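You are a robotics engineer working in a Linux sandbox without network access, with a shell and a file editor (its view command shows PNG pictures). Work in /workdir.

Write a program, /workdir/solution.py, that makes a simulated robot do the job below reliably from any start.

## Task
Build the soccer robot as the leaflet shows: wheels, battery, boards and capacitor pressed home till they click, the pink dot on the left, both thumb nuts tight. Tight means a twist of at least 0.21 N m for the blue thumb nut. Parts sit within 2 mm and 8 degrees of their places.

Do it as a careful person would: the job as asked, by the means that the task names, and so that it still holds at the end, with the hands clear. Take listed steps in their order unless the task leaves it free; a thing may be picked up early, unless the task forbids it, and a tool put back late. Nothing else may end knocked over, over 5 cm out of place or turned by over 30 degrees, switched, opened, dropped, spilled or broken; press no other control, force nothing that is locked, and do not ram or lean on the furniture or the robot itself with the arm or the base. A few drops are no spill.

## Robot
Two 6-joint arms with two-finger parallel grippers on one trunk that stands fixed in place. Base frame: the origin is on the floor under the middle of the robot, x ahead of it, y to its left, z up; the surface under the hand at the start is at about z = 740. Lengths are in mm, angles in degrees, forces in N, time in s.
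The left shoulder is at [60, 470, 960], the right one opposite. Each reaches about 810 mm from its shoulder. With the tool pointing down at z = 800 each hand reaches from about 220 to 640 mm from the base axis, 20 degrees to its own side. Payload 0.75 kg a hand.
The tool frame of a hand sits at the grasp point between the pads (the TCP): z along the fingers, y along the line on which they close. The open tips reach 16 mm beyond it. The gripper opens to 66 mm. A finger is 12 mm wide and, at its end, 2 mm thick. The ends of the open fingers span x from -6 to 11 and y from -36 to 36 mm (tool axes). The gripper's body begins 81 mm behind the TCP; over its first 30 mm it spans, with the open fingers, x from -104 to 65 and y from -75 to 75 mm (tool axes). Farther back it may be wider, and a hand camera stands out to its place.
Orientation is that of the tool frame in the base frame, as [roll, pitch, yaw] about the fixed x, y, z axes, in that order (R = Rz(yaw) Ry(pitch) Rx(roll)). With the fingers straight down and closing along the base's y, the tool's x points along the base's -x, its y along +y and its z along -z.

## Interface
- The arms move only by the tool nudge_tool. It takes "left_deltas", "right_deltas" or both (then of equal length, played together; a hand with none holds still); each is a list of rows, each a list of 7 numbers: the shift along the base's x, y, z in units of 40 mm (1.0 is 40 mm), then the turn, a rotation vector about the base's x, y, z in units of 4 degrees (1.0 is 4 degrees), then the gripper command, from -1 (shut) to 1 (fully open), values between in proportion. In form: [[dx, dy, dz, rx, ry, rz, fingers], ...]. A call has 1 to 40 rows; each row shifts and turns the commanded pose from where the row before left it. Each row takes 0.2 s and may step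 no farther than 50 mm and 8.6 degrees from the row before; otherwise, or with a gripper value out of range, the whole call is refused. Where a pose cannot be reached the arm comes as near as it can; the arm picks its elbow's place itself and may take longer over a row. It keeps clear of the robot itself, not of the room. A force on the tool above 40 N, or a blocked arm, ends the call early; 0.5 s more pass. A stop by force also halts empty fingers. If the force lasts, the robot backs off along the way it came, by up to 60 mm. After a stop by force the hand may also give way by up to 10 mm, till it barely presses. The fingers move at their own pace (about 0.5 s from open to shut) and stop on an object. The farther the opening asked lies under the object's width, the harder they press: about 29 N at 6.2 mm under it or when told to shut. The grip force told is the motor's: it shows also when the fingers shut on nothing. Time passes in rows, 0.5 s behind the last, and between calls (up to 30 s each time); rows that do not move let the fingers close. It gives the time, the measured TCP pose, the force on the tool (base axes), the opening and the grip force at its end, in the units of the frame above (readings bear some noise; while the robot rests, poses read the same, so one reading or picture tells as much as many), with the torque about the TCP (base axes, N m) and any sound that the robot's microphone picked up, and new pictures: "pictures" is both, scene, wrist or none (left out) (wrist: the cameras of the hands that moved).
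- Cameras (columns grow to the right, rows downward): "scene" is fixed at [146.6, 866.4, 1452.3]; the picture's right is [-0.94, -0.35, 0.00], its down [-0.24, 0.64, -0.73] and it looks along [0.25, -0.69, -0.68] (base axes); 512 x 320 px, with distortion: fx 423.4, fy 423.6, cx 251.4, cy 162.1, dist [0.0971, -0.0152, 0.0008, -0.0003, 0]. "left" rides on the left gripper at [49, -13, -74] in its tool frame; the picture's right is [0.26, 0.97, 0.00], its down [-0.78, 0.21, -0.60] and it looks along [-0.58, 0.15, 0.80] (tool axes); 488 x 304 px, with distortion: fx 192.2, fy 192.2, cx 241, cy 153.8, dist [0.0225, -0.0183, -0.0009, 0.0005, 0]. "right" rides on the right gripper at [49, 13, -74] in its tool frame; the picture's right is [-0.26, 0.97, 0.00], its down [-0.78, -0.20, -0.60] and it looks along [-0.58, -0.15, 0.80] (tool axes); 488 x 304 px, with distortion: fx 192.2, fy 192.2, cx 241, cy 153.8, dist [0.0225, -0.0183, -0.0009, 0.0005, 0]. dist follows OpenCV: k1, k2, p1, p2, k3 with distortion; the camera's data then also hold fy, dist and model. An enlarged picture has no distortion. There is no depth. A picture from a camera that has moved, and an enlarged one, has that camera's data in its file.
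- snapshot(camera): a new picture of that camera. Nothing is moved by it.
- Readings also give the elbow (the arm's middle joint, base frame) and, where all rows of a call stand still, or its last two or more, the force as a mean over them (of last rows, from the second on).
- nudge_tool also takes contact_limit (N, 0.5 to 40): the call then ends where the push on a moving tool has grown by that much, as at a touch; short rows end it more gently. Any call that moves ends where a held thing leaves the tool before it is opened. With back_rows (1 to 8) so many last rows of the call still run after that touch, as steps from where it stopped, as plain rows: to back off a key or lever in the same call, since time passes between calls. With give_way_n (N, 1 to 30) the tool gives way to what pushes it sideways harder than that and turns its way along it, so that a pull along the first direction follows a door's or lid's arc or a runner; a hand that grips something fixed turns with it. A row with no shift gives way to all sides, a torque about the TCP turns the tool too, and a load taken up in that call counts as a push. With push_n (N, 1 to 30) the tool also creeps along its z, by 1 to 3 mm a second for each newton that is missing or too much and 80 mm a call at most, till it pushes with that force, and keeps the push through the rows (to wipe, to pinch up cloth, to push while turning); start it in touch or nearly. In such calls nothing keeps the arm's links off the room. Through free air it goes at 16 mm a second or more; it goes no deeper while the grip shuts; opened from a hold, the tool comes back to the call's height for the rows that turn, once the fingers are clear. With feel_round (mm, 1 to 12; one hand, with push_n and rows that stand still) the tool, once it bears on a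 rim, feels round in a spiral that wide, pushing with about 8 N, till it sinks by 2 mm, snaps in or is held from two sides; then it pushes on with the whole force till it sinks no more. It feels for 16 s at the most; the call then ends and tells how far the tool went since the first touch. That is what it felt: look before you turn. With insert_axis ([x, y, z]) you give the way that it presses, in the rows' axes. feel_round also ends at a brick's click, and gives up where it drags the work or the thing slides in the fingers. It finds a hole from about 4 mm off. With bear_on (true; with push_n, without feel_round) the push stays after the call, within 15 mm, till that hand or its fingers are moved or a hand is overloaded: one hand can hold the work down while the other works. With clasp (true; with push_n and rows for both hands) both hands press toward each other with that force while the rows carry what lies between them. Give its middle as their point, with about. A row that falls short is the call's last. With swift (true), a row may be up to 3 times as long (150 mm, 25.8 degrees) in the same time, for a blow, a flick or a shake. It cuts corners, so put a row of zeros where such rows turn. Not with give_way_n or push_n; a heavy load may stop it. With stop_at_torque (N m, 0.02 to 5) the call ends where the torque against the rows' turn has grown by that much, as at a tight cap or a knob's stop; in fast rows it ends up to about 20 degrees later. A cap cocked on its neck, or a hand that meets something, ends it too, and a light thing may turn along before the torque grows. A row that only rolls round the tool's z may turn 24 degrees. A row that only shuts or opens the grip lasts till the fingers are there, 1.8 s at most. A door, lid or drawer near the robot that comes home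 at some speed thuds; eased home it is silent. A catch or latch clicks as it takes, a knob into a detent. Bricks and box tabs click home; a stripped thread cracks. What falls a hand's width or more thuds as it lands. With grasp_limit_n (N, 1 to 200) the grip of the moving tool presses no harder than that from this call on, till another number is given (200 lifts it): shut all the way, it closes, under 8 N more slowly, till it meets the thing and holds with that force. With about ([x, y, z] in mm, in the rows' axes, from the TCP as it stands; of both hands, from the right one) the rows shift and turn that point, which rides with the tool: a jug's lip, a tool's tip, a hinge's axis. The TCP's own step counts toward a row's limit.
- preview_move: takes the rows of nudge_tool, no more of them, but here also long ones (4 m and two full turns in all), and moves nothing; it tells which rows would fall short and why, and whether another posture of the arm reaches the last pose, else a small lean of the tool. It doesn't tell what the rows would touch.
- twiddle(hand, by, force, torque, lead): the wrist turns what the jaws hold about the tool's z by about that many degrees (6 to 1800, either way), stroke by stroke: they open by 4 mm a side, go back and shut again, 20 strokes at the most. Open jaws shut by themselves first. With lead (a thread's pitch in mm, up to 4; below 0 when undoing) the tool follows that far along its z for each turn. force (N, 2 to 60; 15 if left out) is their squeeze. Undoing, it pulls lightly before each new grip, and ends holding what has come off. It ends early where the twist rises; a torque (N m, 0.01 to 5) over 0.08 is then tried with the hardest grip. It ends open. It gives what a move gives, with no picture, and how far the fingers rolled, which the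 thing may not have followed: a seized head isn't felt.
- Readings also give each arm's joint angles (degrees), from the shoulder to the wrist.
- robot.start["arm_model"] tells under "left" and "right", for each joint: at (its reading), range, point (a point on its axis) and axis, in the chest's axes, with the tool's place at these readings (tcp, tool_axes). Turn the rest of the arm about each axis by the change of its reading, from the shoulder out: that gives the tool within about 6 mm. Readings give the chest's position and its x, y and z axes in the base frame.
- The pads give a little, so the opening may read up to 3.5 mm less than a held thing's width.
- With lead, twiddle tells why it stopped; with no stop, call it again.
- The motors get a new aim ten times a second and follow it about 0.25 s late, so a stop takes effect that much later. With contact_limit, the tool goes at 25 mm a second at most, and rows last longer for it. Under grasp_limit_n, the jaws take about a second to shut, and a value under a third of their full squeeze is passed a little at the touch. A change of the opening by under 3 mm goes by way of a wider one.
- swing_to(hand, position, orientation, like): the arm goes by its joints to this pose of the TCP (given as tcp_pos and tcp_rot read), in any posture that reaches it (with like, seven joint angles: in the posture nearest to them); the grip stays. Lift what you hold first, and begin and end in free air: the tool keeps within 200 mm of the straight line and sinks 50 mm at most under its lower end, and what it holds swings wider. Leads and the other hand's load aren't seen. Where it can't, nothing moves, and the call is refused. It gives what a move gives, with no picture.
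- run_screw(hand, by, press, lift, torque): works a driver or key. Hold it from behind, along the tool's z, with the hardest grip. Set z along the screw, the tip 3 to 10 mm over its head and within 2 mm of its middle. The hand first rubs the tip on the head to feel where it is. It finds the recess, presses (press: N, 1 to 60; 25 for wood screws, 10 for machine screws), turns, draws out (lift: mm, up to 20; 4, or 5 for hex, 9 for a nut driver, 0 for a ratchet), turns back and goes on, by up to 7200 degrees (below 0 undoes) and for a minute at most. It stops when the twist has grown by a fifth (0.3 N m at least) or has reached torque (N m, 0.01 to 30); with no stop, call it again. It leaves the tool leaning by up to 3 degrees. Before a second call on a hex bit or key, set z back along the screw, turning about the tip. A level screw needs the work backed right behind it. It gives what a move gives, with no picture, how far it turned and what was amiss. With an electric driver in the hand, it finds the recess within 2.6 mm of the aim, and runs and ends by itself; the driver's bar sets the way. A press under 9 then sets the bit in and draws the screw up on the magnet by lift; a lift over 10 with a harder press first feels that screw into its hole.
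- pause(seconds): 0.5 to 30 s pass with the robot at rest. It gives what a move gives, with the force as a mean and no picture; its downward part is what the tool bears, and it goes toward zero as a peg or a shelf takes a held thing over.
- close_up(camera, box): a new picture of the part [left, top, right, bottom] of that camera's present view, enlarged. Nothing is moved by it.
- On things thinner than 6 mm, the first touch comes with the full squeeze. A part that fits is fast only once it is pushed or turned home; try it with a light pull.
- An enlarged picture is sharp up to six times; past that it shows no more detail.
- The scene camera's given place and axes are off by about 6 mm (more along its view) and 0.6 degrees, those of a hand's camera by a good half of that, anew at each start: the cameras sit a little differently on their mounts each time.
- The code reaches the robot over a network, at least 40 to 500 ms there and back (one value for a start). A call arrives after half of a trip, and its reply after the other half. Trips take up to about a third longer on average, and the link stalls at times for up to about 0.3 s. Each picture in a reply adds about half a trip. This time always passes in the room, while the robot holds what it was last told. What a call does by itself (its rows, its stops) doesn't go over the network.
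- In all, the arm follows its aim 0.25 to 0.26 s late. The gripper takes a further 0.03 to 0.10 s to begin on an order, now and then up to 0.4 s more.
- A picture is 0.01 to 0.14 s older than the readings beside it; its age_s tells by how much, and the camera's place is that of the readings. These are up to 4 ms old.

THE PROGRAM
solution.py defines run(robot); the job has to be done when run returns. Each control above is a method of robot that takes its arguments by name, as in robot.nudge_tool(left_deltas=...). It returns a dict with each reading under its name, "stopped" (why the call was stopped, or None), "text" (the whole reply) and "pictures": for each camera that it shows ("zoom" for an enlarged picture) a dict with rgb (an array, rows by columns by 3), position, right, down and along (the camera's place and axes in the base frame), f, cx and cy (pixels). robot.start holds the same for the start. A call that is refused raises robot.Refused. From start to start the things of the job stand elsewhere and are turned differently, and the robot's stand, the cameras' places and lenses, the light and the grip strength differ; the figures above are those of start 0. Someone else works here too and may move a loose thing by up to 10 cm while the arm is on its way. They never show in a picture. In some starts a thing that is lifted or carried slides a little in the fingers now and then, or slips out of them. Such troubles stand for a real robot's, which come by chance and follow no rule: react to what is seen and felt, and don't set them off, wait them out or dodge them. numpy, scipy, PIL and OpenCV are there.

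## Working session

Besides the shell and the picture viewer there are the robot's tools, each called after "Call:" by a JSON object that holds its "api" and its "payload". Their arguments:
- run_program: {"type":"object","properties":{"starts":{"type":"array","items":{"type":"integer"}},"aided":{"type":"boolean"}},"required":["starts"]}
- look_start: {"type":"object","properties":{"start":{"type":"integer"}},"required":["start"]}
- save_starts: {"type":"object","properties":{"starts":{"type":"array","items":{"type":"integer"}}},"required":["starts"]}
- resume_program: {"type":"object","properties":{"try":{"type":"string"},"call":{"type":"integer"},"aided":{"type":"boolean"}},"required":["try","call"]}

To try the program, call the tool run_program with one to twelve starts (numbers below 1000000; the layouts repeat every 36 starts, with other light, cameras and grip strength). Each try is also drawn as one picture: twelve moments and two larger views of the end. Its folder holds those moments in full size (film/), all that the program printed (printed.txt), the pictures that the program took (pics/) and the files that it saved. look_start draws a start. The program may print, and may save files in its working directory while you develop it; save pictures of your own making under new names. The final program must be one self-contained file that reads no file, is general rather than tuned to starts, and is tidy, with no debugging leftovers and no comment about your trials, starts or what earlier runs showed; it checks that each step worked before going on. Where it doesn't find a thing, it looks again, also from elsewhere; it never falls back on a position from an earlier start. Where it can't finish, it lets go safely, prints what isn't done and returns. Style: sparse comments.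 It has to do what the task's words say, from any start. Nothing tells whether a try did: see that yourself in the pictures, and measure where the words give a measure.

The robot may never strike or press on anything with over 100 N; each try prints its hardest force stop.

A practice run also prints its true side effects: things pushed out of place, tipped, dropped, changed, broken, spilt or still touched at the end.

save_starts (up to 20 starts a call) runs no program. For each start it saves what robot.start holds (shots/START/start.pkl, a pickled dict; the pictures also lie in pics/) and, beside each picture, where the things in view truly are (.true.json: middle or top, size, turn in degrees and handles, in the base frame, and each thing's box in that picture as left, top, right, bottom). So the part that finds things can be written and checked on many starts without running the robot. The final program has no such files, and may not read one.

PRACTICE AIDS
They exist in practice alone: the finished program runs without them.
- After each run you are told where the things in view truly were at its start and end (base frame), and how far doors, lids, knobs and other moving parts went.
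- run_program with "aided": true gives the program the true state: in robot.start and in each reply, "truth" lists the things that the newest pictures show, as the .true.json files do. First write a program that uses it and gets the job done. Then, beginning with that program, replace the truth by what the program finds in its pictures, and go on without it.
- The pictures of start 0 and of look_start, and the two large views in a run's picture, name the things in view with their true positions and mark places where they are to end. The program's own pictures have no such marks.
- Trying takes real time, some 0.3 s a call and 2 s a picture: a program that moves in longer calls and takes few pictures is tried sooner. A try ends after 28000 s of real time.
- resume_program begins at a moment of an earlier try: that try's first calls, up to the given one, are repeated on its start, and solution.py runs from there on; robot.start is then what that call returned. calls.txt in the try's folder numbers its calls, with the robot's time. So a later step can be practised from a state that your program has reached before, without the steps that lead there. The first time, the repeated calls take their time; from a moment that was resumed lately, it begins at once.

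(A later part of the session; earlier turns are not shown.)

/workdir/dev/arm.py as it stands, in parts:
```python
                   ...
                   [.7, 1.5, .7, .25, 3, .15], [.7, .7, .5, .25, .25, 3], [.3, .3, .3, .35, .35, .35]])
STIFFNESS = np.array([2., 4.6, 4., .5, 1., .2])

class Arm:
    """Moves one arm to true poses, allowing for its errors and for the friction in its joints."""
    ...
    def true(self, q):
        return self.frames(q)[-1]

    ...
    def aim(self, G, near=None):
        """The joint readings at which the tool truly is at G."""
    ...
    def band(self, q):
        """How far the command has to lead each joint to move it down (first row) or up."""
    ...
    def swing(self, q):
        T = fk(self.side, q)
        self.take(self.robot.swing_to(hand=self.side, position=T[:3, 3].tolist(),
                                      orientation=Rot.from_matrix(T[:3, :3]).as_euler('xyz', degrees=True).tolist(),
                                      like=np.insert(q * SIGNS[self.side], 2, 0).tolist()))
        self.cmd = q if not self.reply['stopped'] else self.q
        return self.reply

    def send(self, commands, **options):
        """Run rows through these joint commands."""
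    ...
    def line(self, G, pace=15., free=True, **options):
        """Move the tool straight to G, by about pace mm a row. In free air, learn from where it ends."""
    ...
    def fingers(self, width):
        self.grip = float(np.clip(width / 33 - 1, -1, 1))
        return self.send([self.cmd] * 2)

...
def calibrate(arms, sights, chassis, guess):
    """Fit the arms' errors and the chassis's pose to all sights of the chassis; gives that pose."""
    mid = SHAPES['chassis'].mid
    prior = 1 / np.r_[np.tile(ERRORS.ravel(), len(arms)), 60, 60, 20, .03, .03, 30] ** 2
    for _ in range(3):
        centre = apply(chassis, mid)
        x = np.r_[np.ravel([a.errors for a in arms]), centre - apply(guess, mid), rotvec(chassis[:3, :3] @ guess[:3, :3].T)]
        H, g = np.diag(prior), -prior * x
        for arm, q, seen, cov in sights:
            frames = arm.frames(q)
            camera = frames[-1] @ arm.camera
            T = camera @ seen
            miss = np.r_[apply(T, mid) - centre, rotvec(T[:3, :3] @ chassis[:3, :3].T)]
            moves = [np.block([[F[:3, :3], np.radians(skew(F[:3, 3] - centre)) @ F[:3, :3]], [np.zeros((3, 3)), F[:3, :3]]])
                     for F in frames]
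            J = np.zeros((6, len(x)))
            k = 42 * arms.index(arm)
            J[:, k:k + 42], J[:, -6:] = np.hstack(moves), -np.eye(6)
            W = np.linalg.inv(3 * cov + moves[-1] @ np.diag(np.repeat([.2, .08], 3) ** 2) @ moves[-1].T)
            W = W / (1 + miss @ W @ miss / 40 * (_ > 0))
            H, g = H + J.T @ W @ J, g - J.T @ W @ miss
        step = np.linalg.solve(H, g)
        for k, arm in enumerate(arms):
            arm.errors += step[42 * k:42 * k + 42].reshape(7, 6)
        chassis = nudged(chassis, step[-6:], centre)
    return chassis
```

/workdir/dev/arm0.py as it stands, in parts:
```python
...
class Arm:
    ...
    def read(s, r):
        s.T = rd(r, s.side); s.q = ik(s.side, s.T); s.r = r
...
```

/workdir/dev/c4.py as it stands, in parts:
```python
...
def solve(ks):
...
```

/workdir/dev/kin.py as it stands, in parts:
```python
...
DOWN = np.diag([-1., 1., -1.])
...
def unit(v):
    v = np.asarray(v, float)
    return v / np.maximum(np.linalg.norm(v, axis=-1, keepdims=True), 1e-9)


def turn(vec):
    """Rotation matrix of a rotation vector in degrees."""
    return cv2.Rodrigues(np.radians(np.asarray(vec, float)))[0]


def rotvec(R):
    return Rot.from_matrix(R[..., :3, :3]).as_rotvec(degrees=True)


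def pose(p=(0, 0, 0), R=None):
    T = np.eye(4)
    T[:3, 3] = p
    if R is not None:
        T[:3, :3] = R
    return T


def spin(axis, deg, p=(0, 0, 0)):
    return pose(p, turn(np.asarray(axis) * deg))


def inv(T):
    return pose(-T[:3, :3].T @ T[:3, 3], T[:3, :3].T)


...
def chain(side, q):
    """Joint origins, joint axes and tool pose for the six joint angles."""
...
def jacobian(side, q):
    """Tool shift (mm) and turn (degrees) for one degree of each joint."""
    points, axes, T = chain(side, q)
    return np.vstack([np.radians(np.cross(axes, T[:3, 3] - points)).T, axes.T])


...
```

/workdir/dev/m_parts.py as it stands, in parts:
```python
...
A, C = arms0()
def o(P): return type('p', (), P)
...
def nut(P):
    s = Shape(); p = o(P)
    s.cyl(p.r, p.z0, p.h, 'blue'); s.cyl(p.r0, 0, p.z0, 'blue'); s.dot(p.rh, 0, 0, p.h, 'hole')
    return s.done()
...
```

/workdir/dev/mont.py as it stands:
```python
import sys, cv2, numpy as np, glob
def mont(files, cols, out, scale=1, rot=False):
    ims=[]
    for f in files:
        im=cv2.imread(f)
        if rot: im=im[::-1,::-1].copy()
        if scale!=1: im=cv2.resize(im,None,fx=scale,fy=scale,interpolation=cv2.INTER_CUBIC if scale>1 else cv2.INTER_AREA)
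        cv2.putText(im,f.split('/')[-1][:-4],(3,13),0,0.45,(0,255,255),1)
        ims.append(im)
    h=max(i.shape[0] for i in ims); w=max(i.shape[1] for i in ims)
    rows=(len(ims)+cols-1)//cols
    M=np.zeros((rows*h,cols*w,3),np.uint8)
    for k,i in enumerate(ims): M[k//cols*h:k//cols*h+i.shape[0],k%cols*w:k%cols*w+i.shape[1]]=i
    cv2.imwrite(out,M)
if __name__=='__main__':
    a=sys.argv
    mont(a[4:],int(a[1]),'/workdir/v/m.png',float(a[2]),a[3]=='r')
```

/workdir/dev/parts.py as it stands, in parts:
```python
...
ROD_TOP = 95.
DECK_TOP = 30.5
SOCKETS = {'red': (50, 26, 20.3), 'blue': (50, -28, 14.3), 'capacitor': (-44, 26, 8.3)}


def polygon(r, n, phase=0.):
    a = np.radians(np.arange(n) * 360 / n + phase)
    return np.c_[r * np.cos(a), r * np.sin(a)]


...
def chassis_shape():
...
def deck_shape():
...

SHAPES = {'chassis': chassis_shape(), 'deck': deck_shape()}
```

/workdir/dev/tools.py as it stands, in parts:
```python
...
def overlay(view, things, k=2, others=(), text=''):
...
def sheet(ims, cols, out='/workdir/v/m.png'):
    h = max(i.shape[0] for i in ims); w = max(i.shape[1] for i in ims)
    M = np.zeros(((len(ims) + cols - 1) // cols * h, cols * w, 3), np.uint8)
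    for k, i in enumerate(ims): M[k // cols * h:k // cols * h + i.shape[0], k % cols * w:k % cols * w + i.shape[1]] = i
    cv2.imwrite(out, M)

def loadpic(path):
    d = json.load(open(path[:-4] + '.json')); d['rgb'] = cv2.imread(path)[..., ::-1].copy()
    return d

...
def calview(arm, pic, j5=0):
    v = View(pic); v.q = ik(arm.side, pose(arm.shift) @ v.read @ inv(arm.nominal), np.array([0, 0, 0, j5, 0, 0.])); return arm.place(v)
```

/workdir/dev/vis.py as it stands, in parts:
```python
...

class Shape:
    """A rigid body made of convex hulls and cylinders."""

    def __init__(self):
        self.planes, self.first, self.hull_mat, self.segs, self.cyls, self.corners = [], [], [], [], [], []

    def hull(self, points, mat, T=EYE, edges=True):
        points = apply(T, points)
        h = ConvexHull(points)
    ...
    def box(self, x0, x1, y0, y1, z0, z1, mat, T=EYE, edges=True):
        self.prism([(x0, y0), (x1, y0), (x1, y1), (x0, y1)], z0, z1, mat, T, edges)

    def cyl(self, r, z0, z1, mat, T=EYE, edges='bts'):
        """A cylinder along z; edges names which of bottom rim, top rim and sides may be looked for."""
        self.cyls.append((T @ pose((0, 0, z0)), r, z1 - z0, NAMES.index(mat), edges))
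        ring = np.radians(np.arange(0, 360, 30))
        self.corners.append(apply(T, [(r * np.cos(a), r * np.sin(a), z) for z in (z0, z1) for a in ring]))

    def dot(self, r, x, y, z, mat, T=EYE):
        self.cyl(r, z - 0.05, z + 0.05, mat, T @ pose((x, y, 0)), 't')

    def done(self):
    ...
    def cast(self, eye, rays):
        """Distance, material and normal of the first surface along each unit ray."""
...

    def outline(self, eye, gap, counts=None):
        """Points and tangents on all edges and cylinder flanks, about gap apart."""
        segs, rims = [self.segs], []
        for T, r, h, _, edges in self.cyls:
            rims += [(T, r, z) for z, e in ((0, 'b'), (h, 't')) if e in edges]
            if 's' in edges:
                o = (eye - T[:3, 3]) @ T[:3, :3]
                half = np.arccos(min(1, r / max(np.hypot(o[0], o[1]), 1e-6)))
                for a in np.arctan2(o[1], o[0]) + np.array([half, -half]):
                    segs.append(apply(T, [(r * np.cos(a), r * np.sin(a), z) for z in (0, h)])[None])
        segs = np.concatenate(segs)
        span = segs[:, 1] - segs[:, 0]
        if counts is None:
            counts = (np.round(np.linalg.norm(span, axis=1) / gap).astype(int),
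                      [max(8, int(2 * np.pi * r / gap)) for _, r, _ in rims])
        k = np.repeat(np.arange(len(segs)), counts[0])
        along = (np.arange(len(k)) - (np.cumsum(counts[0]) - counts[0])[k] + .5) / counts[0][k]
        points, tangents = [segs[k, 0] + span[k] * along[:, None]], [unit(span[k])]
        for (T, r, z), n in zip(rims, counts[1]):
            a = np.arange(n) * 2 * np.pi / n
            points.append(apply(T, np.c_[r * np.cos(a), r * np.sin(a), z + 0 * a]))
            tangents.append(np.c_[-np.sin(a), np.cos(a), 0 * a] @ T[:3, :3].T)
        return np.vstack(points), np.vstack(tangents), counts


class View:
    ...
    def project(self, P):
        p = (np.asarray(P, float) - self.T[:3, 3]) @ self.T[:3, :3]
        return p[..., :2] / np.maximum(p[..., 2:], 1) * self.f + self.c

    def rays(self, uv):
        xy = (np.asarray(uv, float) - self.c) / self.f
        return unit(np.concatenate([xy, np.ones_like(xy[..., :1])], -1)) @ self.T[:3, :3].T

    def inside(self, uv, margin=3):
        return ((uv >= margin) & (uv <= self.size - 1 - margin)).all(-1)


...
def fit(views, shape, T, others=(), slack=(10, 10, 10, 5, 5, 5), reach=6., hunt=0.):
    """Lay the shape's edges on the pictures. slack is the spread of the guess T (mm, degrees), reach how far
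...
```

View /workdir/v/m.png

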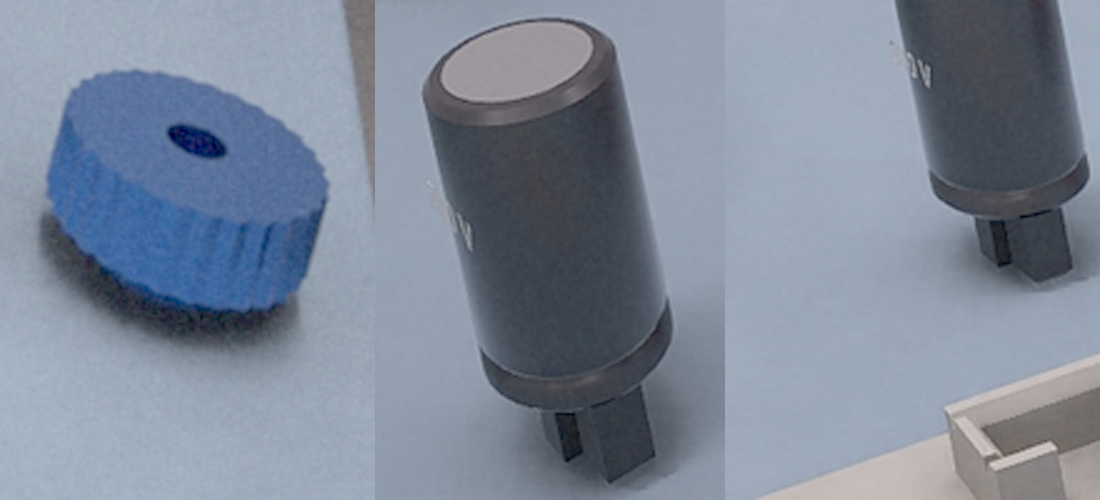

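```bash
cd /workdir; cat > dev/x.py <<'E'
exec(open('/workdir/dev/m_parts.py').read().split('ims = []')[0])
ims=[]
for j5 in (0, 60):
  V = [calview(A['left'], loadpic(f'runs/007_start0/pics/{n:03d}_zoom.png'), j5 * (n == 20)) for n in (17, 20)]
  # triangulate top hole
  us = [np.array([488-335, 308-108.]), np.array([488-290-196/2.5, 308-40-141/2.5])]
  M = np.zeros((3,3)); b = np.zeros(3)
  for v,u in zip(V,us):
    r = v.rays(u[None]-1)[0]; Pm = np.eye(3)-np.outer(r,r); M += Pm; b += Pm@v.T[:3,3]
  p = np.linalg.solve(M,b); print(j5, p, [v.project(p)-u+1 for v,u in zip(V,us)])
  # oblique alone: fit with depth from size
  for z0,h in ((3,14),(4,14),(5,16),(6,16),(4,16)):
    sh = nut(dict(r=14, z0=z0, h=h, r0=7, rh=3.1))
    T,s,_ = fit(V[1:], sh, pose(p-[0,0,h]), slack=(8,8,8,.3,.3,.1), reach=2.5)
    print('  ', z0,h, T[:3,3], round(s,2))
    if j5==60: ims.append(overlay(V[1], [(sh,T)], 2)[::-1,::-1][120:400,580:880])
V = [calview(A['right'], loadpic(f'runs/007_start0/pics/{n:03d}_zoom.png'), 60 * (n == 51)) for n in (49, 51)]
def cap(P):
    s = Shape(); p = o(P)
    s.cyl(p.r, p.z0, p.z1, 'black', edges='bs'); s.cyl(p.r1, p.z1, p.z2, 'black', edges='s'); s.cyl(p.r2, p.z2, p.h, 'black', edges=''); s.dot(p.rt, 0, 0, p.h, 'grey'); s.box(-3, 3, -p.pw, p.pw, 0, p.z0, 'black'); s.box(-p.kx, -3, -p.kw, p.kw, 0, p.kh, 'black')
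    return s.done()
P = dict(r=11, z0=12, z1=15, r1=10.8, z2=43.5, r2=9.5, h=45, rt=8.6, pw=8, kx=6, kw=2.8, kh=10)
u=(488-310,308-172); r = V[0].rays(np.array([u], float))[0]; e = V[0].T[:3, 3]; at = e + r * (785 - e[2]) / r[2] - [0,0,45]
res = [fit(V[1:], cap(P), spin(Z, y, at), slack=(6,6,2,.2,.2,10), reach=2.5, hunt=8) for y in range(0,360,20)]
print([(round(rotvec(T)[2]), round(s,2)) for T,s,_ in res])
for T,s,_ in sorted(res,key=lambda r:-r[1])[:5]: ims.append(overlay(V[1], [(cap(P),T)], 2)[::-1,::-1][280:560,420:720])
sheet(ims,5)
E
./py dev/x.py
```

```text
0 [248.76 106.24 771.  ] [array([ -7.6, -13.7]), array([11.51,  7.32])]
   3 14 [247.54 110.   757.8 ] 0.41
   4 14 [246.51 104.69 755.54] 0.42
   5 16 [246.67 105.45 753.86] 0.52
   6 16 [246.66 105.45 753.85] 0.48
   4 16 [245.97 102.27 752.47] 0.53
60 [255.42 100.62 758.7 ] [array([5.29, 8.9 ]), array([-8.11, -4.83])]
   3 14 [257.11  94.15 742.  ] 0.76
   4 14 [257.08  93.97 741.93] 0.74
   5 16 [257.28  99.27 742.33] 0.52
   6 16 [257.33 101.84 743.53] 0.46
   4 16 [257.09  94.03 739.96] 0.73
[(1, np.float64(0.83)), (18, np.float64(0.86)), (40, np.float64(0.87)), (64, np.float64(0.93)), (76, np.float64(0.86)), (97, np.float64(0.86)), (121, np.float64(0.84)), (141, np.float64(0.85)), (160, np.float64(0.84)), (-179, np.float64(0.86)), (-159, np.float64(0.83)), (-141, np.float64(0.86)), (-118, np.float64(0.87)), (-100, np.float64(0.86)), (-87, np.float64(0.88)), (-60, np.float64(0.85)), (-39, np.float64(0.83)), (-18, np.float64(0.83))]
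```

View /workdir/v/m.png

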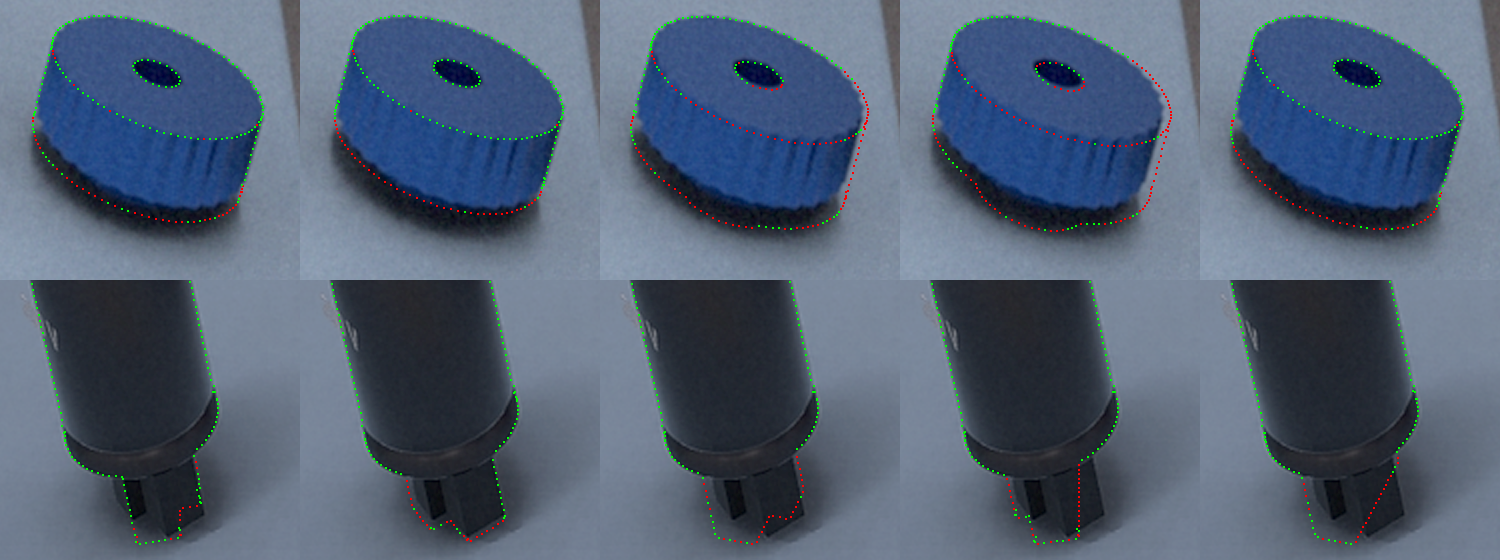

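```bash
cd /workdir; ./py - <<'E'
import json,glob
seen={}
for f in glob.glob('shots/*/pics/*.true.json')+glob.glob('runs/*/pics/*.true.json'):
    d=json.load(open(f))
    for t in (d if isinstance(d,list) else d['things']): seen.setdefault(t['name'],t)
for t in seen.values(): print(t)
E
cat runs/014_start0/calls.txt | head -5; ls runs/014_start0; cat > dev/x.py <<'E'
exec(open('/workdir/dev/m_parts.py').read().split('ims = []')[0])
ims=[]
V = [calview(A['right'], loadpic(f'runs/007_start0/pics/{n:03d}_zoom.png'), 60 * (n == 51)) for n in (49, 51)]
def cap(P):
    s = Shape(); p = o(P)
    s.cyl(p.r, p.z0, p.z1, 'black', edges='bs'); s.cyl(p.r1, p.z1, p.z2, 'black', edges='s'); s.cyl(p.r2, p.z2, p.h, 'black', edges=''); s.dot(p.rt, 0, 0, p.h, 'grey'); s.box(-3, 3, -p.pw, p.pw, 0, p.z0, 'black'); s.box(-p.kx, -3, -p.kw, p.kw, p.k0, p.kh, 'black')
    return s.done()
u=(488-310,308-172); r = V[0].rays(np.array([u], float))[0]; e = V[0].T[:3, 3]; at = e + r * (785 - e[2]) / r[2] - [0,0,45]
for z0,h in ((12,45),(10,43),(9,42)):
  P = dict(r=11, z0=z0, z1=z0+3, r1=10.8, z2=h-1.5, r2=9.5, h=h, rt=8.6, pw=8, kx=6, kw=2.8, kh=z0, k0=0)
  res = [fit(V[1:], cap(P), spin(Z, y, at+[0,0,45-h]), slack=(6,6,2,.2,.2,10), reach=2.5, hunt=8) for y in range(-160,-80,10)]
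  print([(round(rotvec(T)[2]), float(round(s,2))) for T,s,_ in res], res[0][0][:3,3])
  for T,s,_ in sorted(res,key=lambda r:-r[1])[:2]: ims.append(overlay(V[1], [(cap(P),T)], 3)[::-1,::-1][620:830,720:960])
sheet(ims,6)
E
./py dev/x.py
```

```text
{'name': 'gear motor', 'centre': [319.0, 413.0, 774.0], 'size': [25.0, 25.0, 68.0], 'yaw': -17.0, 'tilt': 0, 'foot_top_z': [740.0, 808.0], 'box': [194, 115, 201, 130]}
{'name': 'kicker solenoid', 'centre': [568.0, 257.0, 752.0], 'size': [52.0, 52.0, 24.0], 'yaw': -9.0, 'tilt': 0, 'foot_top_z': [740.0, 764.0], 'box': [266, 125, 279, 140]}
{'name': 'green circuit deck', 'centre': [575.0, -198.0, 766.0], 'size': [164.0, 148.0, 20.0], 'yaw': 21.0, 'tilt': 0, 'foot_top_z': [756.0, 776.0], 'box': [309, 199, 361, 242]}
{'name': 'black marker bar', 'centre': [357.0, -212.0, 756.0], 'size': [164.0, 44.0, 8.0], 'yaw': -92.0, 'tilt': 0, 'foot_top_z': [752.0, 760.0], 'box': [258, 222, 293, 272]}
{'name': 'white spacer', 'centre': [612.0, 194.0, 760.0], 'size': [18.0, 18.0, 40.0], 'yaw': 29.0, 'tilt': 0, 'foot_top_z': [740.0, 780.0], 'box': [286, 132, 291, 144]}
{'name': 'yellow robot wheel', 'centre': [390.0, 211.0, 748.0], 'size': [56.0, 56.0, 16.0], 'yaw': -56.0, 'tilt': 0, 'foot_top_z': [740.0, 756.0]}
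{'name': 'orange battery', 'centre': [588.0, -419.0, 753.0], 'size': [75.0, 32.0, 26.0], 'yaw': 34.0, 'tilt': 0, 'foot_top_z': [740.0, 766.0], 'box': [367, 264, 388, 291]}
{'name': 'red driver board', 'centre': [444.0, -153.0, 768.0], 'size': [48.0, 8.0, 48.0], 'yaw': -90.0, 'tilt': 0, 'foot_top_z': [744.0, 792.0], 'box': [288, 210, 296, 228]}
{'name': 'blue control board', 'centre': [444.0, -229.0, 768.0], 'size': [36.0, 8.0, 48.0], 'yaw': -90.0, 'tilt': 0, 'foot_top_z': [744.0, 792.0], 'box': [299, 230, 306, 246]}
{'name': 'black capacitor', 'centre': [445.0, -391.0, 766.0], 'size': [22.0, 22.0, 45.0], 'yaw': -90.0, 'tilt': 0, 'foot_top_z': [744.0, 789.0], 'box': [271, 266, 280, 280]}
1 1.8 s swing_to
2 3.5 s nudge_tool
3 5.2 s nudge_tool
4 6.9 s nudge_tool
5 8.7 s nudge_tool
calls.txt
film
film.png
log.pkl
log.txt
pics
printed.txt
solution.py
[(-159, 0.83), (-151, 0.86), (-141, 0.86), (-131, 0.83), (-118, 0.88), (-109, 0.87), (-104, 0.88), (-87, 0.88)] [ 444.45 -310.08  740.81]
[(-161, 0.9), (-147, 0.89), (-142, 0.88), (-129, 0.84), (-117, 0.85), (-114, 0.85), (-102, 0.86), (-87, 0.9)] [ 444.55 -310.11  742.76]
[(-160, 0.89), (-150, 0.9), (-141, 0.89), (-128, 0.86), (-117, 0.89), (-116, 0.87), (-101, 0.87), (-87, 0.92)] [ 444.39 -310.06  743.84]
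```

View /workdir/v/m.png

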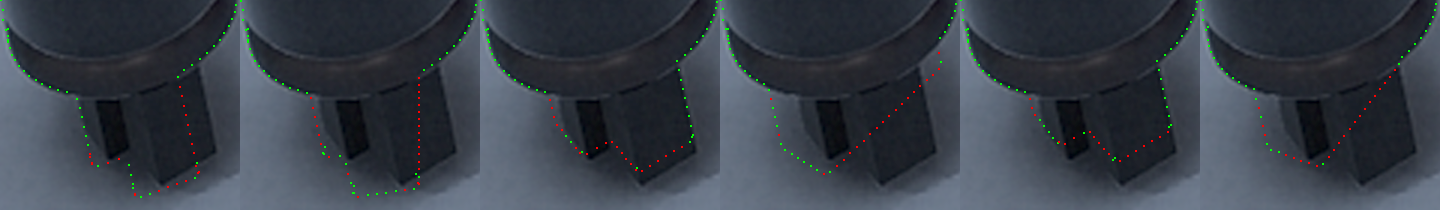

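```bash
cd /workdir; cat > dev/t6.py <<'E'

import pickle
def run(robot):
    log = []
    try: go(robot, log)
    finally: pickle.dump(log, open('log.pkl', 'wb'))
def go(robot, log):
    L, R = Arm(robot, 'left'), Arm(robot, 'right')
    rng = np.random.default_rng(0)
    def note(tag, a):
        r = a.reply; log.append((tag, a.side, a.cmd.copy(), a.q.copy(), np.r_[r[a.side + '_force'], r[a.side + '_ft_torque']], r['clock'], r['stopped']))
    # closeness
    for name, RL, RR in (('facing', turn(X * -80) @ DOWN, turn(X * 80) @ DOWN @ turn(Z * 90)), ('square', turn(X * -45) @ DOWN @ turn(Z * 90), turn(X * 45) @ DOWN @ turn(Z * 0)),
                         ('sixty', turn(X * -30) @ DOWN @ turn(Z * 90), turn(X * 35) @ DOWN @ turn(Z * -90))):
        c = np.array([330, 0, 950.])
        GL, GR = pose(c, RL), pose(c, RR)
        off = 16 if name == 'sixty' else 0
        GL, GR = pose([off, 0, 0]) @ GL, pose([-off, 0, 0]) @ GR
        try:
            R.swing(R.aim(GR @ pose((0, 0, -150)))); L.swing(L.aim(GL @ pose((0, 0, -100)))); L.line(GL @ pose((0, 0, -14)))
            for d in (80, 50, 30, 14):
                r = R.line(GR @ pose((0, 0, -d))); note('near', R)
                print(name, d, (inv(GR) @ R.T)[:3, 3].round(1), r['stopped'], r['text'][:110].replace('\n', ' '))
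            robot.snapshot(camera='scene')
            R.line(GR @ pose((0, 0, -150))); L.line(GL @ pose((0, 0, -100)))
        except robot.Refused as e: print(name, 'refused', e)
    R.swing(R.aim(pose([300, -300, 1000], DOWN)))
    L.fingers(0)
    for Rm in (turn(X * -45) @ DOWN @ turn(Z * 90), turn(Y * -45) @ DOWN):
        G = pose([430, 190, 770], Rm)
        L.swing(L.aim(pose([0, 0, 80]) @ G)); L.line(G); note('free', L)
        L.line(pose([0, 0, -35]) @ G, pace=5, contact_limit=8); note('touch', L)
        q0 = L.q.copy(); J = jacobian('left', q0)
        for k in range(14):
            F = np.r_[rng.normal(size=2) * 3, -rng.uniform(6, 22)]
            tau = J[:3].T @ F * 57.3 / 1000
            L.send([q0 + L.band(q0).mean(0) + tau / np.array([4, 4.6, 4, 1.5, 1.5, 1.5])] * 3); note('press', L)
        L.line(pose([0, 0, 60]) @ G, free=False)
E
cat dev/kin.py dev/vis.py dev/parts.py dev/arm.py dev/t6.py > solution.py
```

```text
(no output)
```

Call:
{"api": "run_program", "payload": {"starts": [0]}}

```text
start 0: the program ran to its end; ended at 134 s after 68 calls; force stops 0; side effects: none; picture: runs/015_start0/film.png
truly, at the start (base frame, mm): gear motor middle [363.0, 320.0, 774.0], turned -22.0 degrees; gear motor middle [266.0, 408.0, 774.0], turned 68.0 degrees; gear motor middle [402.0, 493.0, 774.0], turned 175.0 degrees; gear motor middle [614.0, 193.0, 774.0], turned 171.0 degrees; kicker solenoid middle [538.0, 191.0, 752.0], turned -128.0 degrees; green circuit deck middle [533.0, -185.0, 766.0], turned -90.0 degrees; black marker bar middle [312.0, -214.0, 756.0], turned -91.0 degrees; white spacer middle [324.0, 0.0, 760.0], turned 126.0 degrees; white spacer middle [312.0, -97.0, 760.0], turned -149.0 degrees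; yellow robot wheel middle [316.0, 101.0, 748.0], turned 0.0 degrees; yellow robot wheel middle [303.0, 208.0, 748.0], turned -36.0 degrees; yellow robot wheel middle [334.0, 429.0, 748.0], turned -77.0 degrees; yellow robot wheel middle [602.0, 338.0, 748.0], turned 90.0 degrees; orange battery middle [592.0, -374.0, 753.0], turned -86.0 degrees; red driver board middle [394.0, -153.0, 768.0], turned -90.0 degrees; blue control board middle [394.0, -229.0, 768.0], turned -90.0 degrees
truly, at the end (base frame, mm): gear motor middle [363.0, 320.0, 774.0], turned -22.0 degrees; gear motor middle [266.0, 408.0, 774.0], turned 68.0 degrees; gear motor middle [402.0, 493.0, 774.0], turned 175.0 degrees; gear motor middle [614.0, 193.0, 774.0], turned 171.0 degrees; kicker solenoid middle [538.0, 191.0, 752.0], turned -128.0 degrees; green circuit deck middle [533.0, -185.0, 766.0], turned -90.0 degrees; black marker bar middle [312.0, -214.0, 756.0], turned -91.0 degrees; white spacer middle [324.0, 0.0, 760.0], turned 126.0 degrees; white spacer middle [312.0, -97.0, 760.0], turned -149.0 degrees; yellow robot wheel middle [316.0, 101.0, 748.0], turned 0.0 degrees; yellow robot wheel middle [303.0, 208.0, 748.0], turned -36.0 degrees; yellow robot wheel middle [334.0, 429.0, 748.0], turned -77.0 degrees; yellow robot wheel middle [602.0, 338.0, 748.0], turned 90.0 degrees; orange battery middle [592.0, -374.0, 753.0], turned -86.0 degrees; red driver board middle [394.0, -153.0, 768.0], turned -90.0 degrees; blue control board middle [394.0, -229.0, 768.0], turned -90.0 degrees
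facing 80 [  0.3  -1.8 -81.3] None clock: 12.9 left_tcp_pos: [331.8, 14.4, 953.9] left_tcp_rot: [-99.8, 0.0, -179.9] left_force: [-2.8, 4.3, 2.5]
facing 50 [  0.3  -0.1 -50.3] None clock: 14.6 left_tcp_pos: [331.8, 14.2, 953.8] left_tcp_rot: [-99.8, 0.0, -179.9] left_force: [-2.0, 3.2, 2.2]
facing 30 [ -0.3  -1.9 -30. ] None clock: 16.4 left_tcp_pos: [331.8, 13.9, 953.8] left_tcp_rot: [-99.8, 0.0, -179.9] left_force: [-2.2, 3.1, 2.7]
facing 14 [  0.4  -1.5 -14.6] None clock: 17.9 left_tcp_pos: [331.8, 13.8, 953.7] left_tcp_rot: [-99.8, 0.0, -179.9] left_force: [-2.5, 2.6, 1.9]
square 80 [  0.8  -1.3 -79.1] None clock: 36.1 left_tcp_pos: [331.0, 10.3, 959.8] left_tcp_rot: [179.7, 44.9, 89.9] left_force: [-4.7, 5.4, 1.0] 
square 50 [  0.5  -0.8 -49.1] None clock: 37.7 left_tcp_pos: [331.1, 10.1, 960.1] left_tcp_rot: [179.7, 44.9, 89.8] left_force: [-3.8, 4.7, 1.0] 
square 30 [  0.1   0.  -28.8] None clock: 39.2 left_tcp_pos: [331.2, 9.9, 960.2] left_tcp_rot: [179.6, 44.9, 89.8] left_force: [-3.0, 4.8, 1.8] l
square 14 [ -0.3   0.1 -13.4] None clock: 40.5 left_tcp_pos: [331.3, 9.7, 960.2] left_tcp_rot: [179.6, 44.9, 89.8] left_force: [-1.9, 4.7, 1.4] l
sixty 80 [ -1.6   0.6 -80.3] None clock: 55.7 left_tcp_pos: [346.6, 6.9, 962.7] left_tcp_rot: [179.6, 30.1, 89.5] left_force: [-4.6, 6.5, 0.3] l
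sixty 50 [ -1.3   0.8 -50.8] None clock: 57.5 left_tcp_pos: [346.8, 6.6, 962.8] left_tcp_rot: [179.6, 30.1, 89.5] left_force: [-4.0, 5.9, 0.4] l
sixty 30 [ -4.2  -4.9 -39.9] None clock: 59.0 left_tcp_pos: [351.4, 9.6, 956.0] left_tcp_rot: [179.6, 29.4, 89.7] left_force: [-1.9, 6.6, -4.8] 
sixty 14 [-10.   -9.1 -31. ] None clock: 60.8 left_tcp_pos: [354.2, 13.3, 951.3] left_tcp_rot: [179.7, 28.7, 90.0] left_force: [1.2, 9.9, -8.4]
```

```bash
cd /workdir; cat > dev/x.py <<'E'
exec(open('/workdir/dev/tools.py').read())
log = pickle.load(open('runs/015_start0/log.pkl','rb'))
D=[];Tq=[]
for tag, side, c, q, w, t, st in log:
    if tag in ('press','touch','free'):
        pts, ax, T = chain(side, q)
        tau = np.cross(ax, T[:3,3]-pts) @ w[:3] / 1000 + ax @ w[3:]
        print(tag, (c-q).round(2), tau.round(2), w[:3], T[:3,3].round(1))
        D.append(c-q); Tq.append(tau)
D=np.array(D);Tq=np.array(Tq)
for j in range(6):
    p=np.polyfit(Tq[:,j],D[:,j],1); print(j, -1/p[0], p[1], np.std(D[:,j]-np.polyval(p,Tq[:,j])))
E
./py dev/x.py; ./py dev/mont.py 3 0.9 n $(ls runs/015_start0/pics/*scene.png | tail -3)
```

```text
free [ 0.14 -0.15 -0.6  -0.08  0.09 -0.1 ] [-0.94 -0.71  1.05  0.24  1.08 -0.  ] [-4.4  1.1  3.7] [431.9 189.9 770.5]
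touch [0. 0. 0. 0. 0. 0.] [-1.06 -0.83 -1.02 -0.31  0.11  0.05] [ 0.8 -3.6  0.8] [433.1 188.4 752.7]
press [ 0.1  -0.52  0.01 -0.43 -0.28  0.59] [-0.67 -0.14 -1.5  -0.45 -0.16  0.05] [ 3.5 -4.2 -1.9] [432.9 188.5 752.7]
press [ 0.08  0.95  0.71 -0.38 -0.85  0.99] [-1.14 -4.2  -4.09 -1.28  0.64  0.04] [ 5.2 -6.6  6.2] [432.7 188.8 752.6]
press [ 0.82  0.37  0.23 -0.91 -0.91  1.41] [-2.87 -1.65 -1.46 -0.58  1.13  0.04] [-0.2 -7.2  2.7] [432.8 188.8 752.7]
press [-0.18 -0.25  0.35 -1.44  0.27  1.49] [ 0.44 -0.03 -1.3  -0.38 -0.75 -0.02] [ 3.7 -2.  -2. ] [431.1 188.6 752.8]
press [-0.27  1.05  1.21 -0.55 -0.26  1.38] [ 0.86 -4.8  -6.23 -1.66 -0.65  0.14] [11.8 -6.2  4.6] [430.7 188.6 752.6]
press [-0.01  0.6   0.44 -0.92 -0.4   1.19] [ 0.06 -2.22 -2.53 -0.72  0.03  0.04] [ 4.3 -2.8  2.7] [430.3 188.7 752.7]
press [ 0.58 -0.28 -0.01 -1.4  -0.5   1.27] [-2.42  0.38  1.36  0.22  1.01 -0.  ] [-5.3 -2.7  0.9] [431.4 189.1 753. ]
press [ 0.22  0.55  0.13 -1.49 -0.96  1.68] [-1.71 -1.83  0.06 -0.14  1.32  0.01] [-3.8 -1.6  5.5] [432.6 189.8 753.4]
press [ 0.44  1.22  0.62 -1.   -1.03  1.52] [-2.51 -3.8  -2.12 -0.78  1.53  0.08] [-1.  -5.7  7.9] [433.  189.6 753.1]
press [-0.07  0.92  0.7  -0.87  0.    1.14] [ 0.06 -3.02 -4.07 -1.07 -0.51  0.11] [ 7.3 -5.3  2.6] [432.7 189.5 753.1]
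press [-0.12  0.14  0.33 -1.72 -0.11  1.75] [-0.02 -0.43 -1.52 -0.4  -0.56  0.03] [ 3.5 -2.9 -1.1] [430.8 189.7 753.6]
press [ 0.38  0.3   0.01 -1.64 -0.54  2.  ] [-1.75 -1.39 -0.36 -0.18  1.07  0.06] [-2.  -2.8  3.6] [431.3 189.7 753.6]
press [ 0.03  1.42  0.73 -0.78 -0.7   1.28] [-0.64 -4.94 -3.88 -1.09  0.8   0.12] [ 4.1 -4.2  8.7] [431.3 189.8 753.4]
press [-0.11  0.09 -0.02 -1.99 -0.34  2.08] [-0.57  0.66  1.66  0.42  0.56 -0.01] [-4.2  1.6  0.6] [435.5 190.9 754.4]
free [-0.2  -0.33 -0.49 -0.02  0.32 -0.03] [ 0.85 -0.73  1.25 -0.37  0.53 -0.05] [-2.8  4.5  3.9] [430.3 189.3 768.9]
touch [0. 0. 0. 0. 0. 0.] [ 0.25 -0.69 -1.2   0.34  0.32  0.05] [ 2.6 -1.3  0.2] [430.7 188.4 760.1]
press [ 0.39  0.09  0.29 -0.11 -0.14  0.07] [-0.43 -1.51 -1.78  0.5   0.24  0.06] [ 1.9 -2.6  1.8] [430.5 188.8 760.2]
press [ 0.11  0.86  0.82 -0.03 -0.25 -0.3 ] [-0.33 -3.6  -4.29  1.05  0.59  0.02] [ 5.8 -5.3  4.2] [429.7 189.8 760.1]
press [ 0.44  0.99  0.45 -0.04  0.17 -0.15] [-0.92 -3.2  -3.22  0.79  0.21  0.01] [ 2.7 -4.4  4.7] [429.7 189.9 760.1]
press [-0.5   0.01  0.08  0.66  0.04 -0.6 ] [ 0.2   0.68 -0.11 -0.02 -0.09 -0.04] [ 1.4 -0.7 -2.2] [429.2 189.7 760.2]
press [-0.43  0.66  0.38 -0.43 -0.23  0.06] [ 0.84 -3.28 -3.4   0.74  1.13  0.01] [ 5.8 -2.5  4.7] [429.1 189.5 760. ]
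press [-0.32 -0.29 -0.47  0.6   0.44 -0.2 ] [ 0.41  1.46  1.67 -0.43  0.08 -0.03] [-2.   2.3 -1.9] [429.  187.2 760.4]
press [-0.24 -0.06 -0.24  0.41  0.22 -0.17] [-0.03  0.59  0.42 -0.11 -0.08 -0.03] [-0.5  0.2 -1.2] [427.4 184.9 760.8]
press [ 0.14  1.01  0.42 -0.67  0.09  0.51] [-1.36 -3.41 -4.41  0.96  0.08 -0.08] [ 4.4 -7.4  3.5] [426.6 185.3 760. ]
press [ 0.16  0.49 -0.01  0.13  1.05  0.06] [-0.2  -0.4  -0.66  0.19 -0.15  0.04] [ 1.1 -1.1  0.3] [429.8 190.6 760. ]
press [-0.95  1.54  0.94 -0.24 -0.8  -0.35] [ 2.23 -5.85 -6.56  1.36  1.98 -0.04] [13.  -4.3  7.7] [429.6 190.6 759.9]
press [-0.45  0.6  -0.24  0.69  0.26 -0.44] [ 0.99 -0.97 -0.05  0.02  0.8   0.03] [0.4 2.3 2.7] [429.3 190.7 760. ]
press [ 0.11  1.73  0.66 -0.74  0.31  0.07] [-0.78 -6.   -6.65  1.5   0.59 -0.05] [ 8.2 -8.1  7.9] [429.1 190.7 760.2]
press [-0.4   1.46  0.44 -0.07  0.16 -0.48] [ 0.32 -4.34 -5.07  1.16  0.91  0.01] [ 8.  -5.2  5.3] [428.6 191.2 760.2]
press [-0.03  1.17 -0.13  0.48  0.48 -0.28] [ 0.22 -1.76 -0.45  0.1   0.47  0.  ] [-0.7  1.3  4.5] [428.8 191.  760.2]
0 3.5268306498878834 -0.11600202960363101 0.15627641784848914
1 3.5857340282965073 -0.029030476859162026 0.262432390243656
2 6.323544130964996 -0.056402046985946995 0.19379110690472418
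3 -6.2992768020420575 -0.46613426802151026 0.7061113516703281
4 2.523887369094139 0.039438970908159794 0.39616644342117396
5 -0.15051618335657957 0.4116421209668148 0.7592176435642706
```

View /workdir/v/m.png

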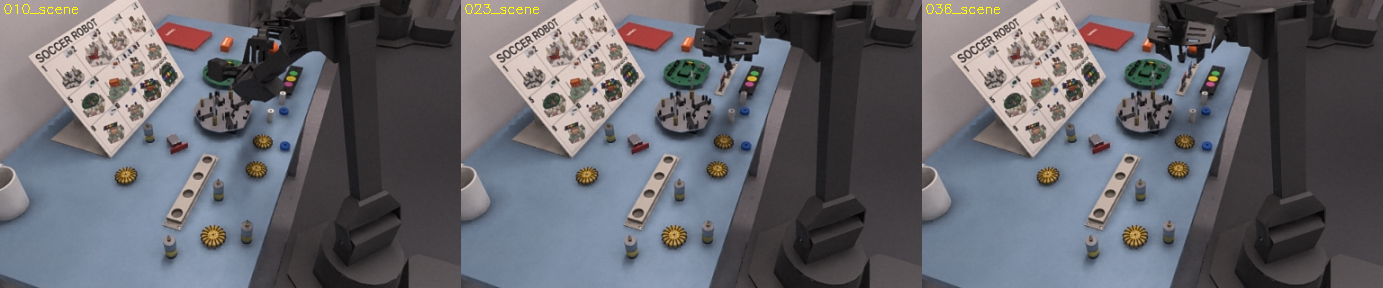

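```bash
cd /workdir; ./py - <<'E'
s = open('dev/parts.py').read()
s = s[:s.index("SHAPES = {")]
s += '''def motor_shape():
    s = Shape()
    s.cyl(12.2, 0, 3.5, 'black')
    s.cyl(12.35, 3.5, 10.7, 'steel', edges='s')
    s.cyl(12.4, 10.7, 24, 'yellow')
    s.cyl(12.35, 24, 31, 'steel', edges='s')
    s.cyl(12.5, 31, 50.4, 'steel', edges='ts')
    s.cyl(4, 50.4, 57, 'brass')
    s.cyl(2, 57, 66, 'steel', edges='s')
    return s.done()


def wheel_shape():
    s = Shape()
    s.cyl(24.8, 4, 12, 'yellow', edges='s')
    s.cyl(23.3, 1.7, 14.3, 'yellow', edges='bt')
    for k in range(16):
        s.cyl(8, -1.7, 1.7, 'black', spin(Z, 22.5 * k) @ spin(X, 90, (19.6, 0, 8)))
    s.dot(2.1, 0, 0, 14.3, 'hole')
    return s.done()


def solenoid_shape():
    s = Shape()
    s.box(-20, 20, -13, 13, 0, 24, 'steel')
    s.box(-32.3, -29.4, -25.8, 25.8, 3, 21, 'red')
    s.cyl(3, -29.4, -20, 'steel', spin(Y, 90, (0, 0, 12)), 's')
    return s.done()


def battery_shape():
    s = Shape()
    s.box(-16, 16, -35, 35, 0, 26, 'orange')
    s.box(-6, 6, -40, -35, 2, 9, 'yellow')
    return s.done()


def plug_shape(half):
    s = Shape()
    s.box(-3, 3, -half, half, 0, 12, 'black')
    s.box(-5, -3, -2.8, 2.8, 0, 10, 'black')
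    return s


def board_shape(colour):
    half = 24 if colour == 'red' else 18
    s = plug_shape(half - 4)
    s.box(-0.8, 0.8, -half, half, 12, 48, colour)
    if colour == 'red':
        for y in (-16.5, -5.5, 5.5, 16.5):
            s.box(-3, -0.8, y - 4.5, y + 4.5, 28, 39, 'black')
        s.box(-3.4, -0.8, -16, 16, 17, 23, 'steel')
    else:
        s.box(-2, -0.8, 1, 14, 23, 37, 'black')
        s.box(-3.2, -0.8, -15, -3, 19, 37, 'steel')
    return s.done()


def capacitor_shape():
    s = plug_shape(8)
    s.cyl(11, 12, 15, 'black', edges='bs')
    s.cyl(10.8, 15, 43.5, 'black', edges='s')
    s.cyl(9.5, 43.5, 45, 'black', edges='')
    s.dot(8.6, 0, 0, 45, 'grey')
    return s.done()


def spacer_shape():
    s = Shape()
    s.cyl(9, 0, 40, 'white')
    for z in (0, 40):
        s.dot(3.5, 0, 0, z, 'hole')
    return s.done()


def bar_shape():
    s = Shape()
    s.box(-22, 22, -82, 82, 0, 8, 'black')
    for y, r, colour in ((34, 13, 'pink'), (0, 15, 'yellow'), (-34, 13, 'lime')):
        s.dot(r, 0, y, 8, colour)
    return s.done()


def nut_shape():
    s = Shape()
    s.cyl(7, 0, 6, 'blue', edges='')
    s.cyl(14, 6, 15, 'blue')
    s.dot(3.1, 0, 0, 15, 'hole')
    return s.done()


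def fan(centre, axis, width, past, cost=0., step=10):
    """Grips that close along axis on centre, coming from all round, with the tips going past the centre."""
    out = []
    for a in range(0, 360, step):
        z = turn(axis * a) @ (-Z if abs(axis[2]) < 0.5 else X)
        for y in (axis, -axis):
            x = np.cross(y, z)
            out.append((pose(centre + (past - TIP) * z - PAD * x, np.c_[x, y, z]), width, cost))
    return out


class Kind:
    """A sort of part: its shape, its grips (tool poses in its frame) and the turns that leave it the same."""

    def __init__(self, name, shape, grips=(), round_=False, ends_alike=False):
        self.name, self.shape, self.round = name, shape, round_
        self.points = shape.surface(2.5)
        self.grips, self.widths, self.costs = (np.array([g[k] for g in grips]) for k in range(3))
        self.same = np.array([spin(Z, a) for a in range(0, 360 if round_ else 1, 10)])
        if ends_alike:
            self.same = np.vstack([self.same, self.same @ spin(X, 180, 2 * shape.mid)])


def board_grips(half):
    return [*fan((0, 0, 38), X, 1.6, 8), *fan((0, 0, 37), Y, 2 * half, 7, 0.5), *fan((0, 0, 6), Y, 2 * half - 8, 4, 1.5),
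            *(g for k in (1, -1) for g in fan((0, k * (half - 8), 39), X, 1.6, 6, 1.5))]


KINDS = {k.name: k for k in (
    Kind('chassis', chassis_shape()),
    Kind('solenoid', solenoid_shape(), [g for x in (0, 11, -9) for g in fan((x, 0, 14), Y, 26, 8, abs(x) / 8) + fan((x, 0, 12), Z, 24, 6, 1)]),
    Kind('motor', motor_shape(), [g for z in (25.5, 20, 31, 8, 43) for g in fan((0, 0, z), Y, 25, 7, min(abs(z - 25.5) / 9, 1.2))], True),
    Kind('wheel', wheel_shape(), fan((0, 0, 8), Y, 55.5, 5.5) + fan((0, 0, 9), Y, 55.5, 4.5, 0.6), True),
    Kind('deck', deck_shape(), [
        *(g for y in (25, -25) for g in fan((5, y, 6.5), X, 38, 4)), *fan((-42, -24, 10), X, 24, 6, 1), *fan((-42, -24, 10), Y, 24.4, 6, 1),
        *(g for x, y, half in SOCKETS.values() for g in fan((x, y, 5.5), Y, 2 * half + 5.2, 3, 2)),
        *(g for x, y in polygon(68, 12, 15) for g in fan((x, y, -2), Z, 4, 6, 2, 30))]),
    Kind('battery', battery_shape(), [g for y in (0, 8, -8, 24, -24) for g in fan((0, y, 16), X, 32, 8, min(abs(y) / 12, 1.2)) + fan((0, y, 13), Z, 26, 8, 1)]),
    Kind('capacitor', capacitor_shape(), [g for a in range(0, 180, 15) for z in (35, 21) for g in fan((0, 0, z), turn(Z * a) @ Y, 22, 7, (z < 30) * 0.7, 15)]),
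    Kind('blue', board_shape('blue'), board_grips(18)),
    Kind('red', board_shape('red'), board_grips(24)),
    Kind('spacer', spacer_shape(), [g for z in (31, 20, 9) for g in fan((0, 0, z), Y, 18, 7)], True, True),
    Kind('bar', bar_shape(), [g for y in (0, 25, -25, 48, -48) for g in fan((0, y, 4), X, 44, 6, abs(y) / 25)]),
    Kind('nut', nut_shape(), fan((0, 0, 10.5), Y, 28, 5), True))}
'''
s = s.replace("DECK_TOP = 30.5\n", "DECK_TOP = 30.5\nTIP, PAD = 15.6, 3.\n")
open('dev/parts.py','w').write(s)
s = open('dev/vis.py').read()
s = s.replace('''    def outline(self, eye''', '''    def surface(self, gap):
        """Points all over the outside, about gap apart."""
        grid = np.mgrid[-self.radius:self.radius:gap * 0.7, -self.radius:self.radius:gap * 0.7].reshape(2, -1).T
        points = [self.outline(self.mid + 500, gap)[0]]
        for R in (turn(v) for v in (0 * X, 180 * X, 80 * X, -80 * X, 80 * Y, -80 * Y)):
            eye = self.mid + 2000 * R[:, 2]
            rays = unit(self.mid + grid @ R[:, :2].T - eye)
            depth = self.cast(eye, rays)[0]
            points.append(eye + (rays * np.minimum(depth, 1e4)[:, None])[np.isfinite(depth)])
        return thin(np.vstack(points), gap)

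    def gaps(self, P):
        """Roughly the distance of each point from the hulls; below zero inside."""
        return np.maximum.reduceat(self.planes[:, :3] @ P.T.astype(np.float32) + self.planes[:, 3:], self.first).min(0)

    def outline(self, eye''')
s = s.replace('''class Shape:''', '''def thin(P, gap):
    return P[np.unique(np.round(P / gap).astype(np.int64) @ (1, 10 ** 4, 10 ** 8), return_index=True)[1]]


class Shape:''')
s = s.replace("def inv(T)", "def inv(T)")
open('dev/vis.py','w').write(s)
s = open('dev/kin.py').read()
s = s.replace("""    return pose(-T[:3, :3].T @ T[:3, 3], T[:3, :3].T)""", "    return np.linalg.inv(T)")
open('dev/kin.py','w').write(s)
s = open('dev/arm.py').read()
s = s.replace("SHAPES['chassis'].mid", "KINDS['chassis'].shape.mid").replace("STIFFNESS = np.array([2., 4.6, 4., .5, 1., .2])", "STIFFNESS = np.array([3.6, 4.2, 5., 1.5, 1.8, 1.2])")
open('dev/arm.py','w').write(s)
E
./py - <<'E'
import time; t=time.time()
exec(open('/workdir/dev/tools.py').read())
print(time.time()-t)
for k in KINDS.values(): print(k.name, len(k.points), len(k.grips))
E
```

```text
3.074329376220703
chassis 10288 0
solenoid 1087 432
motor 810 360
wheel 1295 144
deck 7953 792
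battery 1502 720
capacitor 519 1152
blue 507 360
red 695 360
spacer 421 216
bar 2880 360
nut 404 72
```

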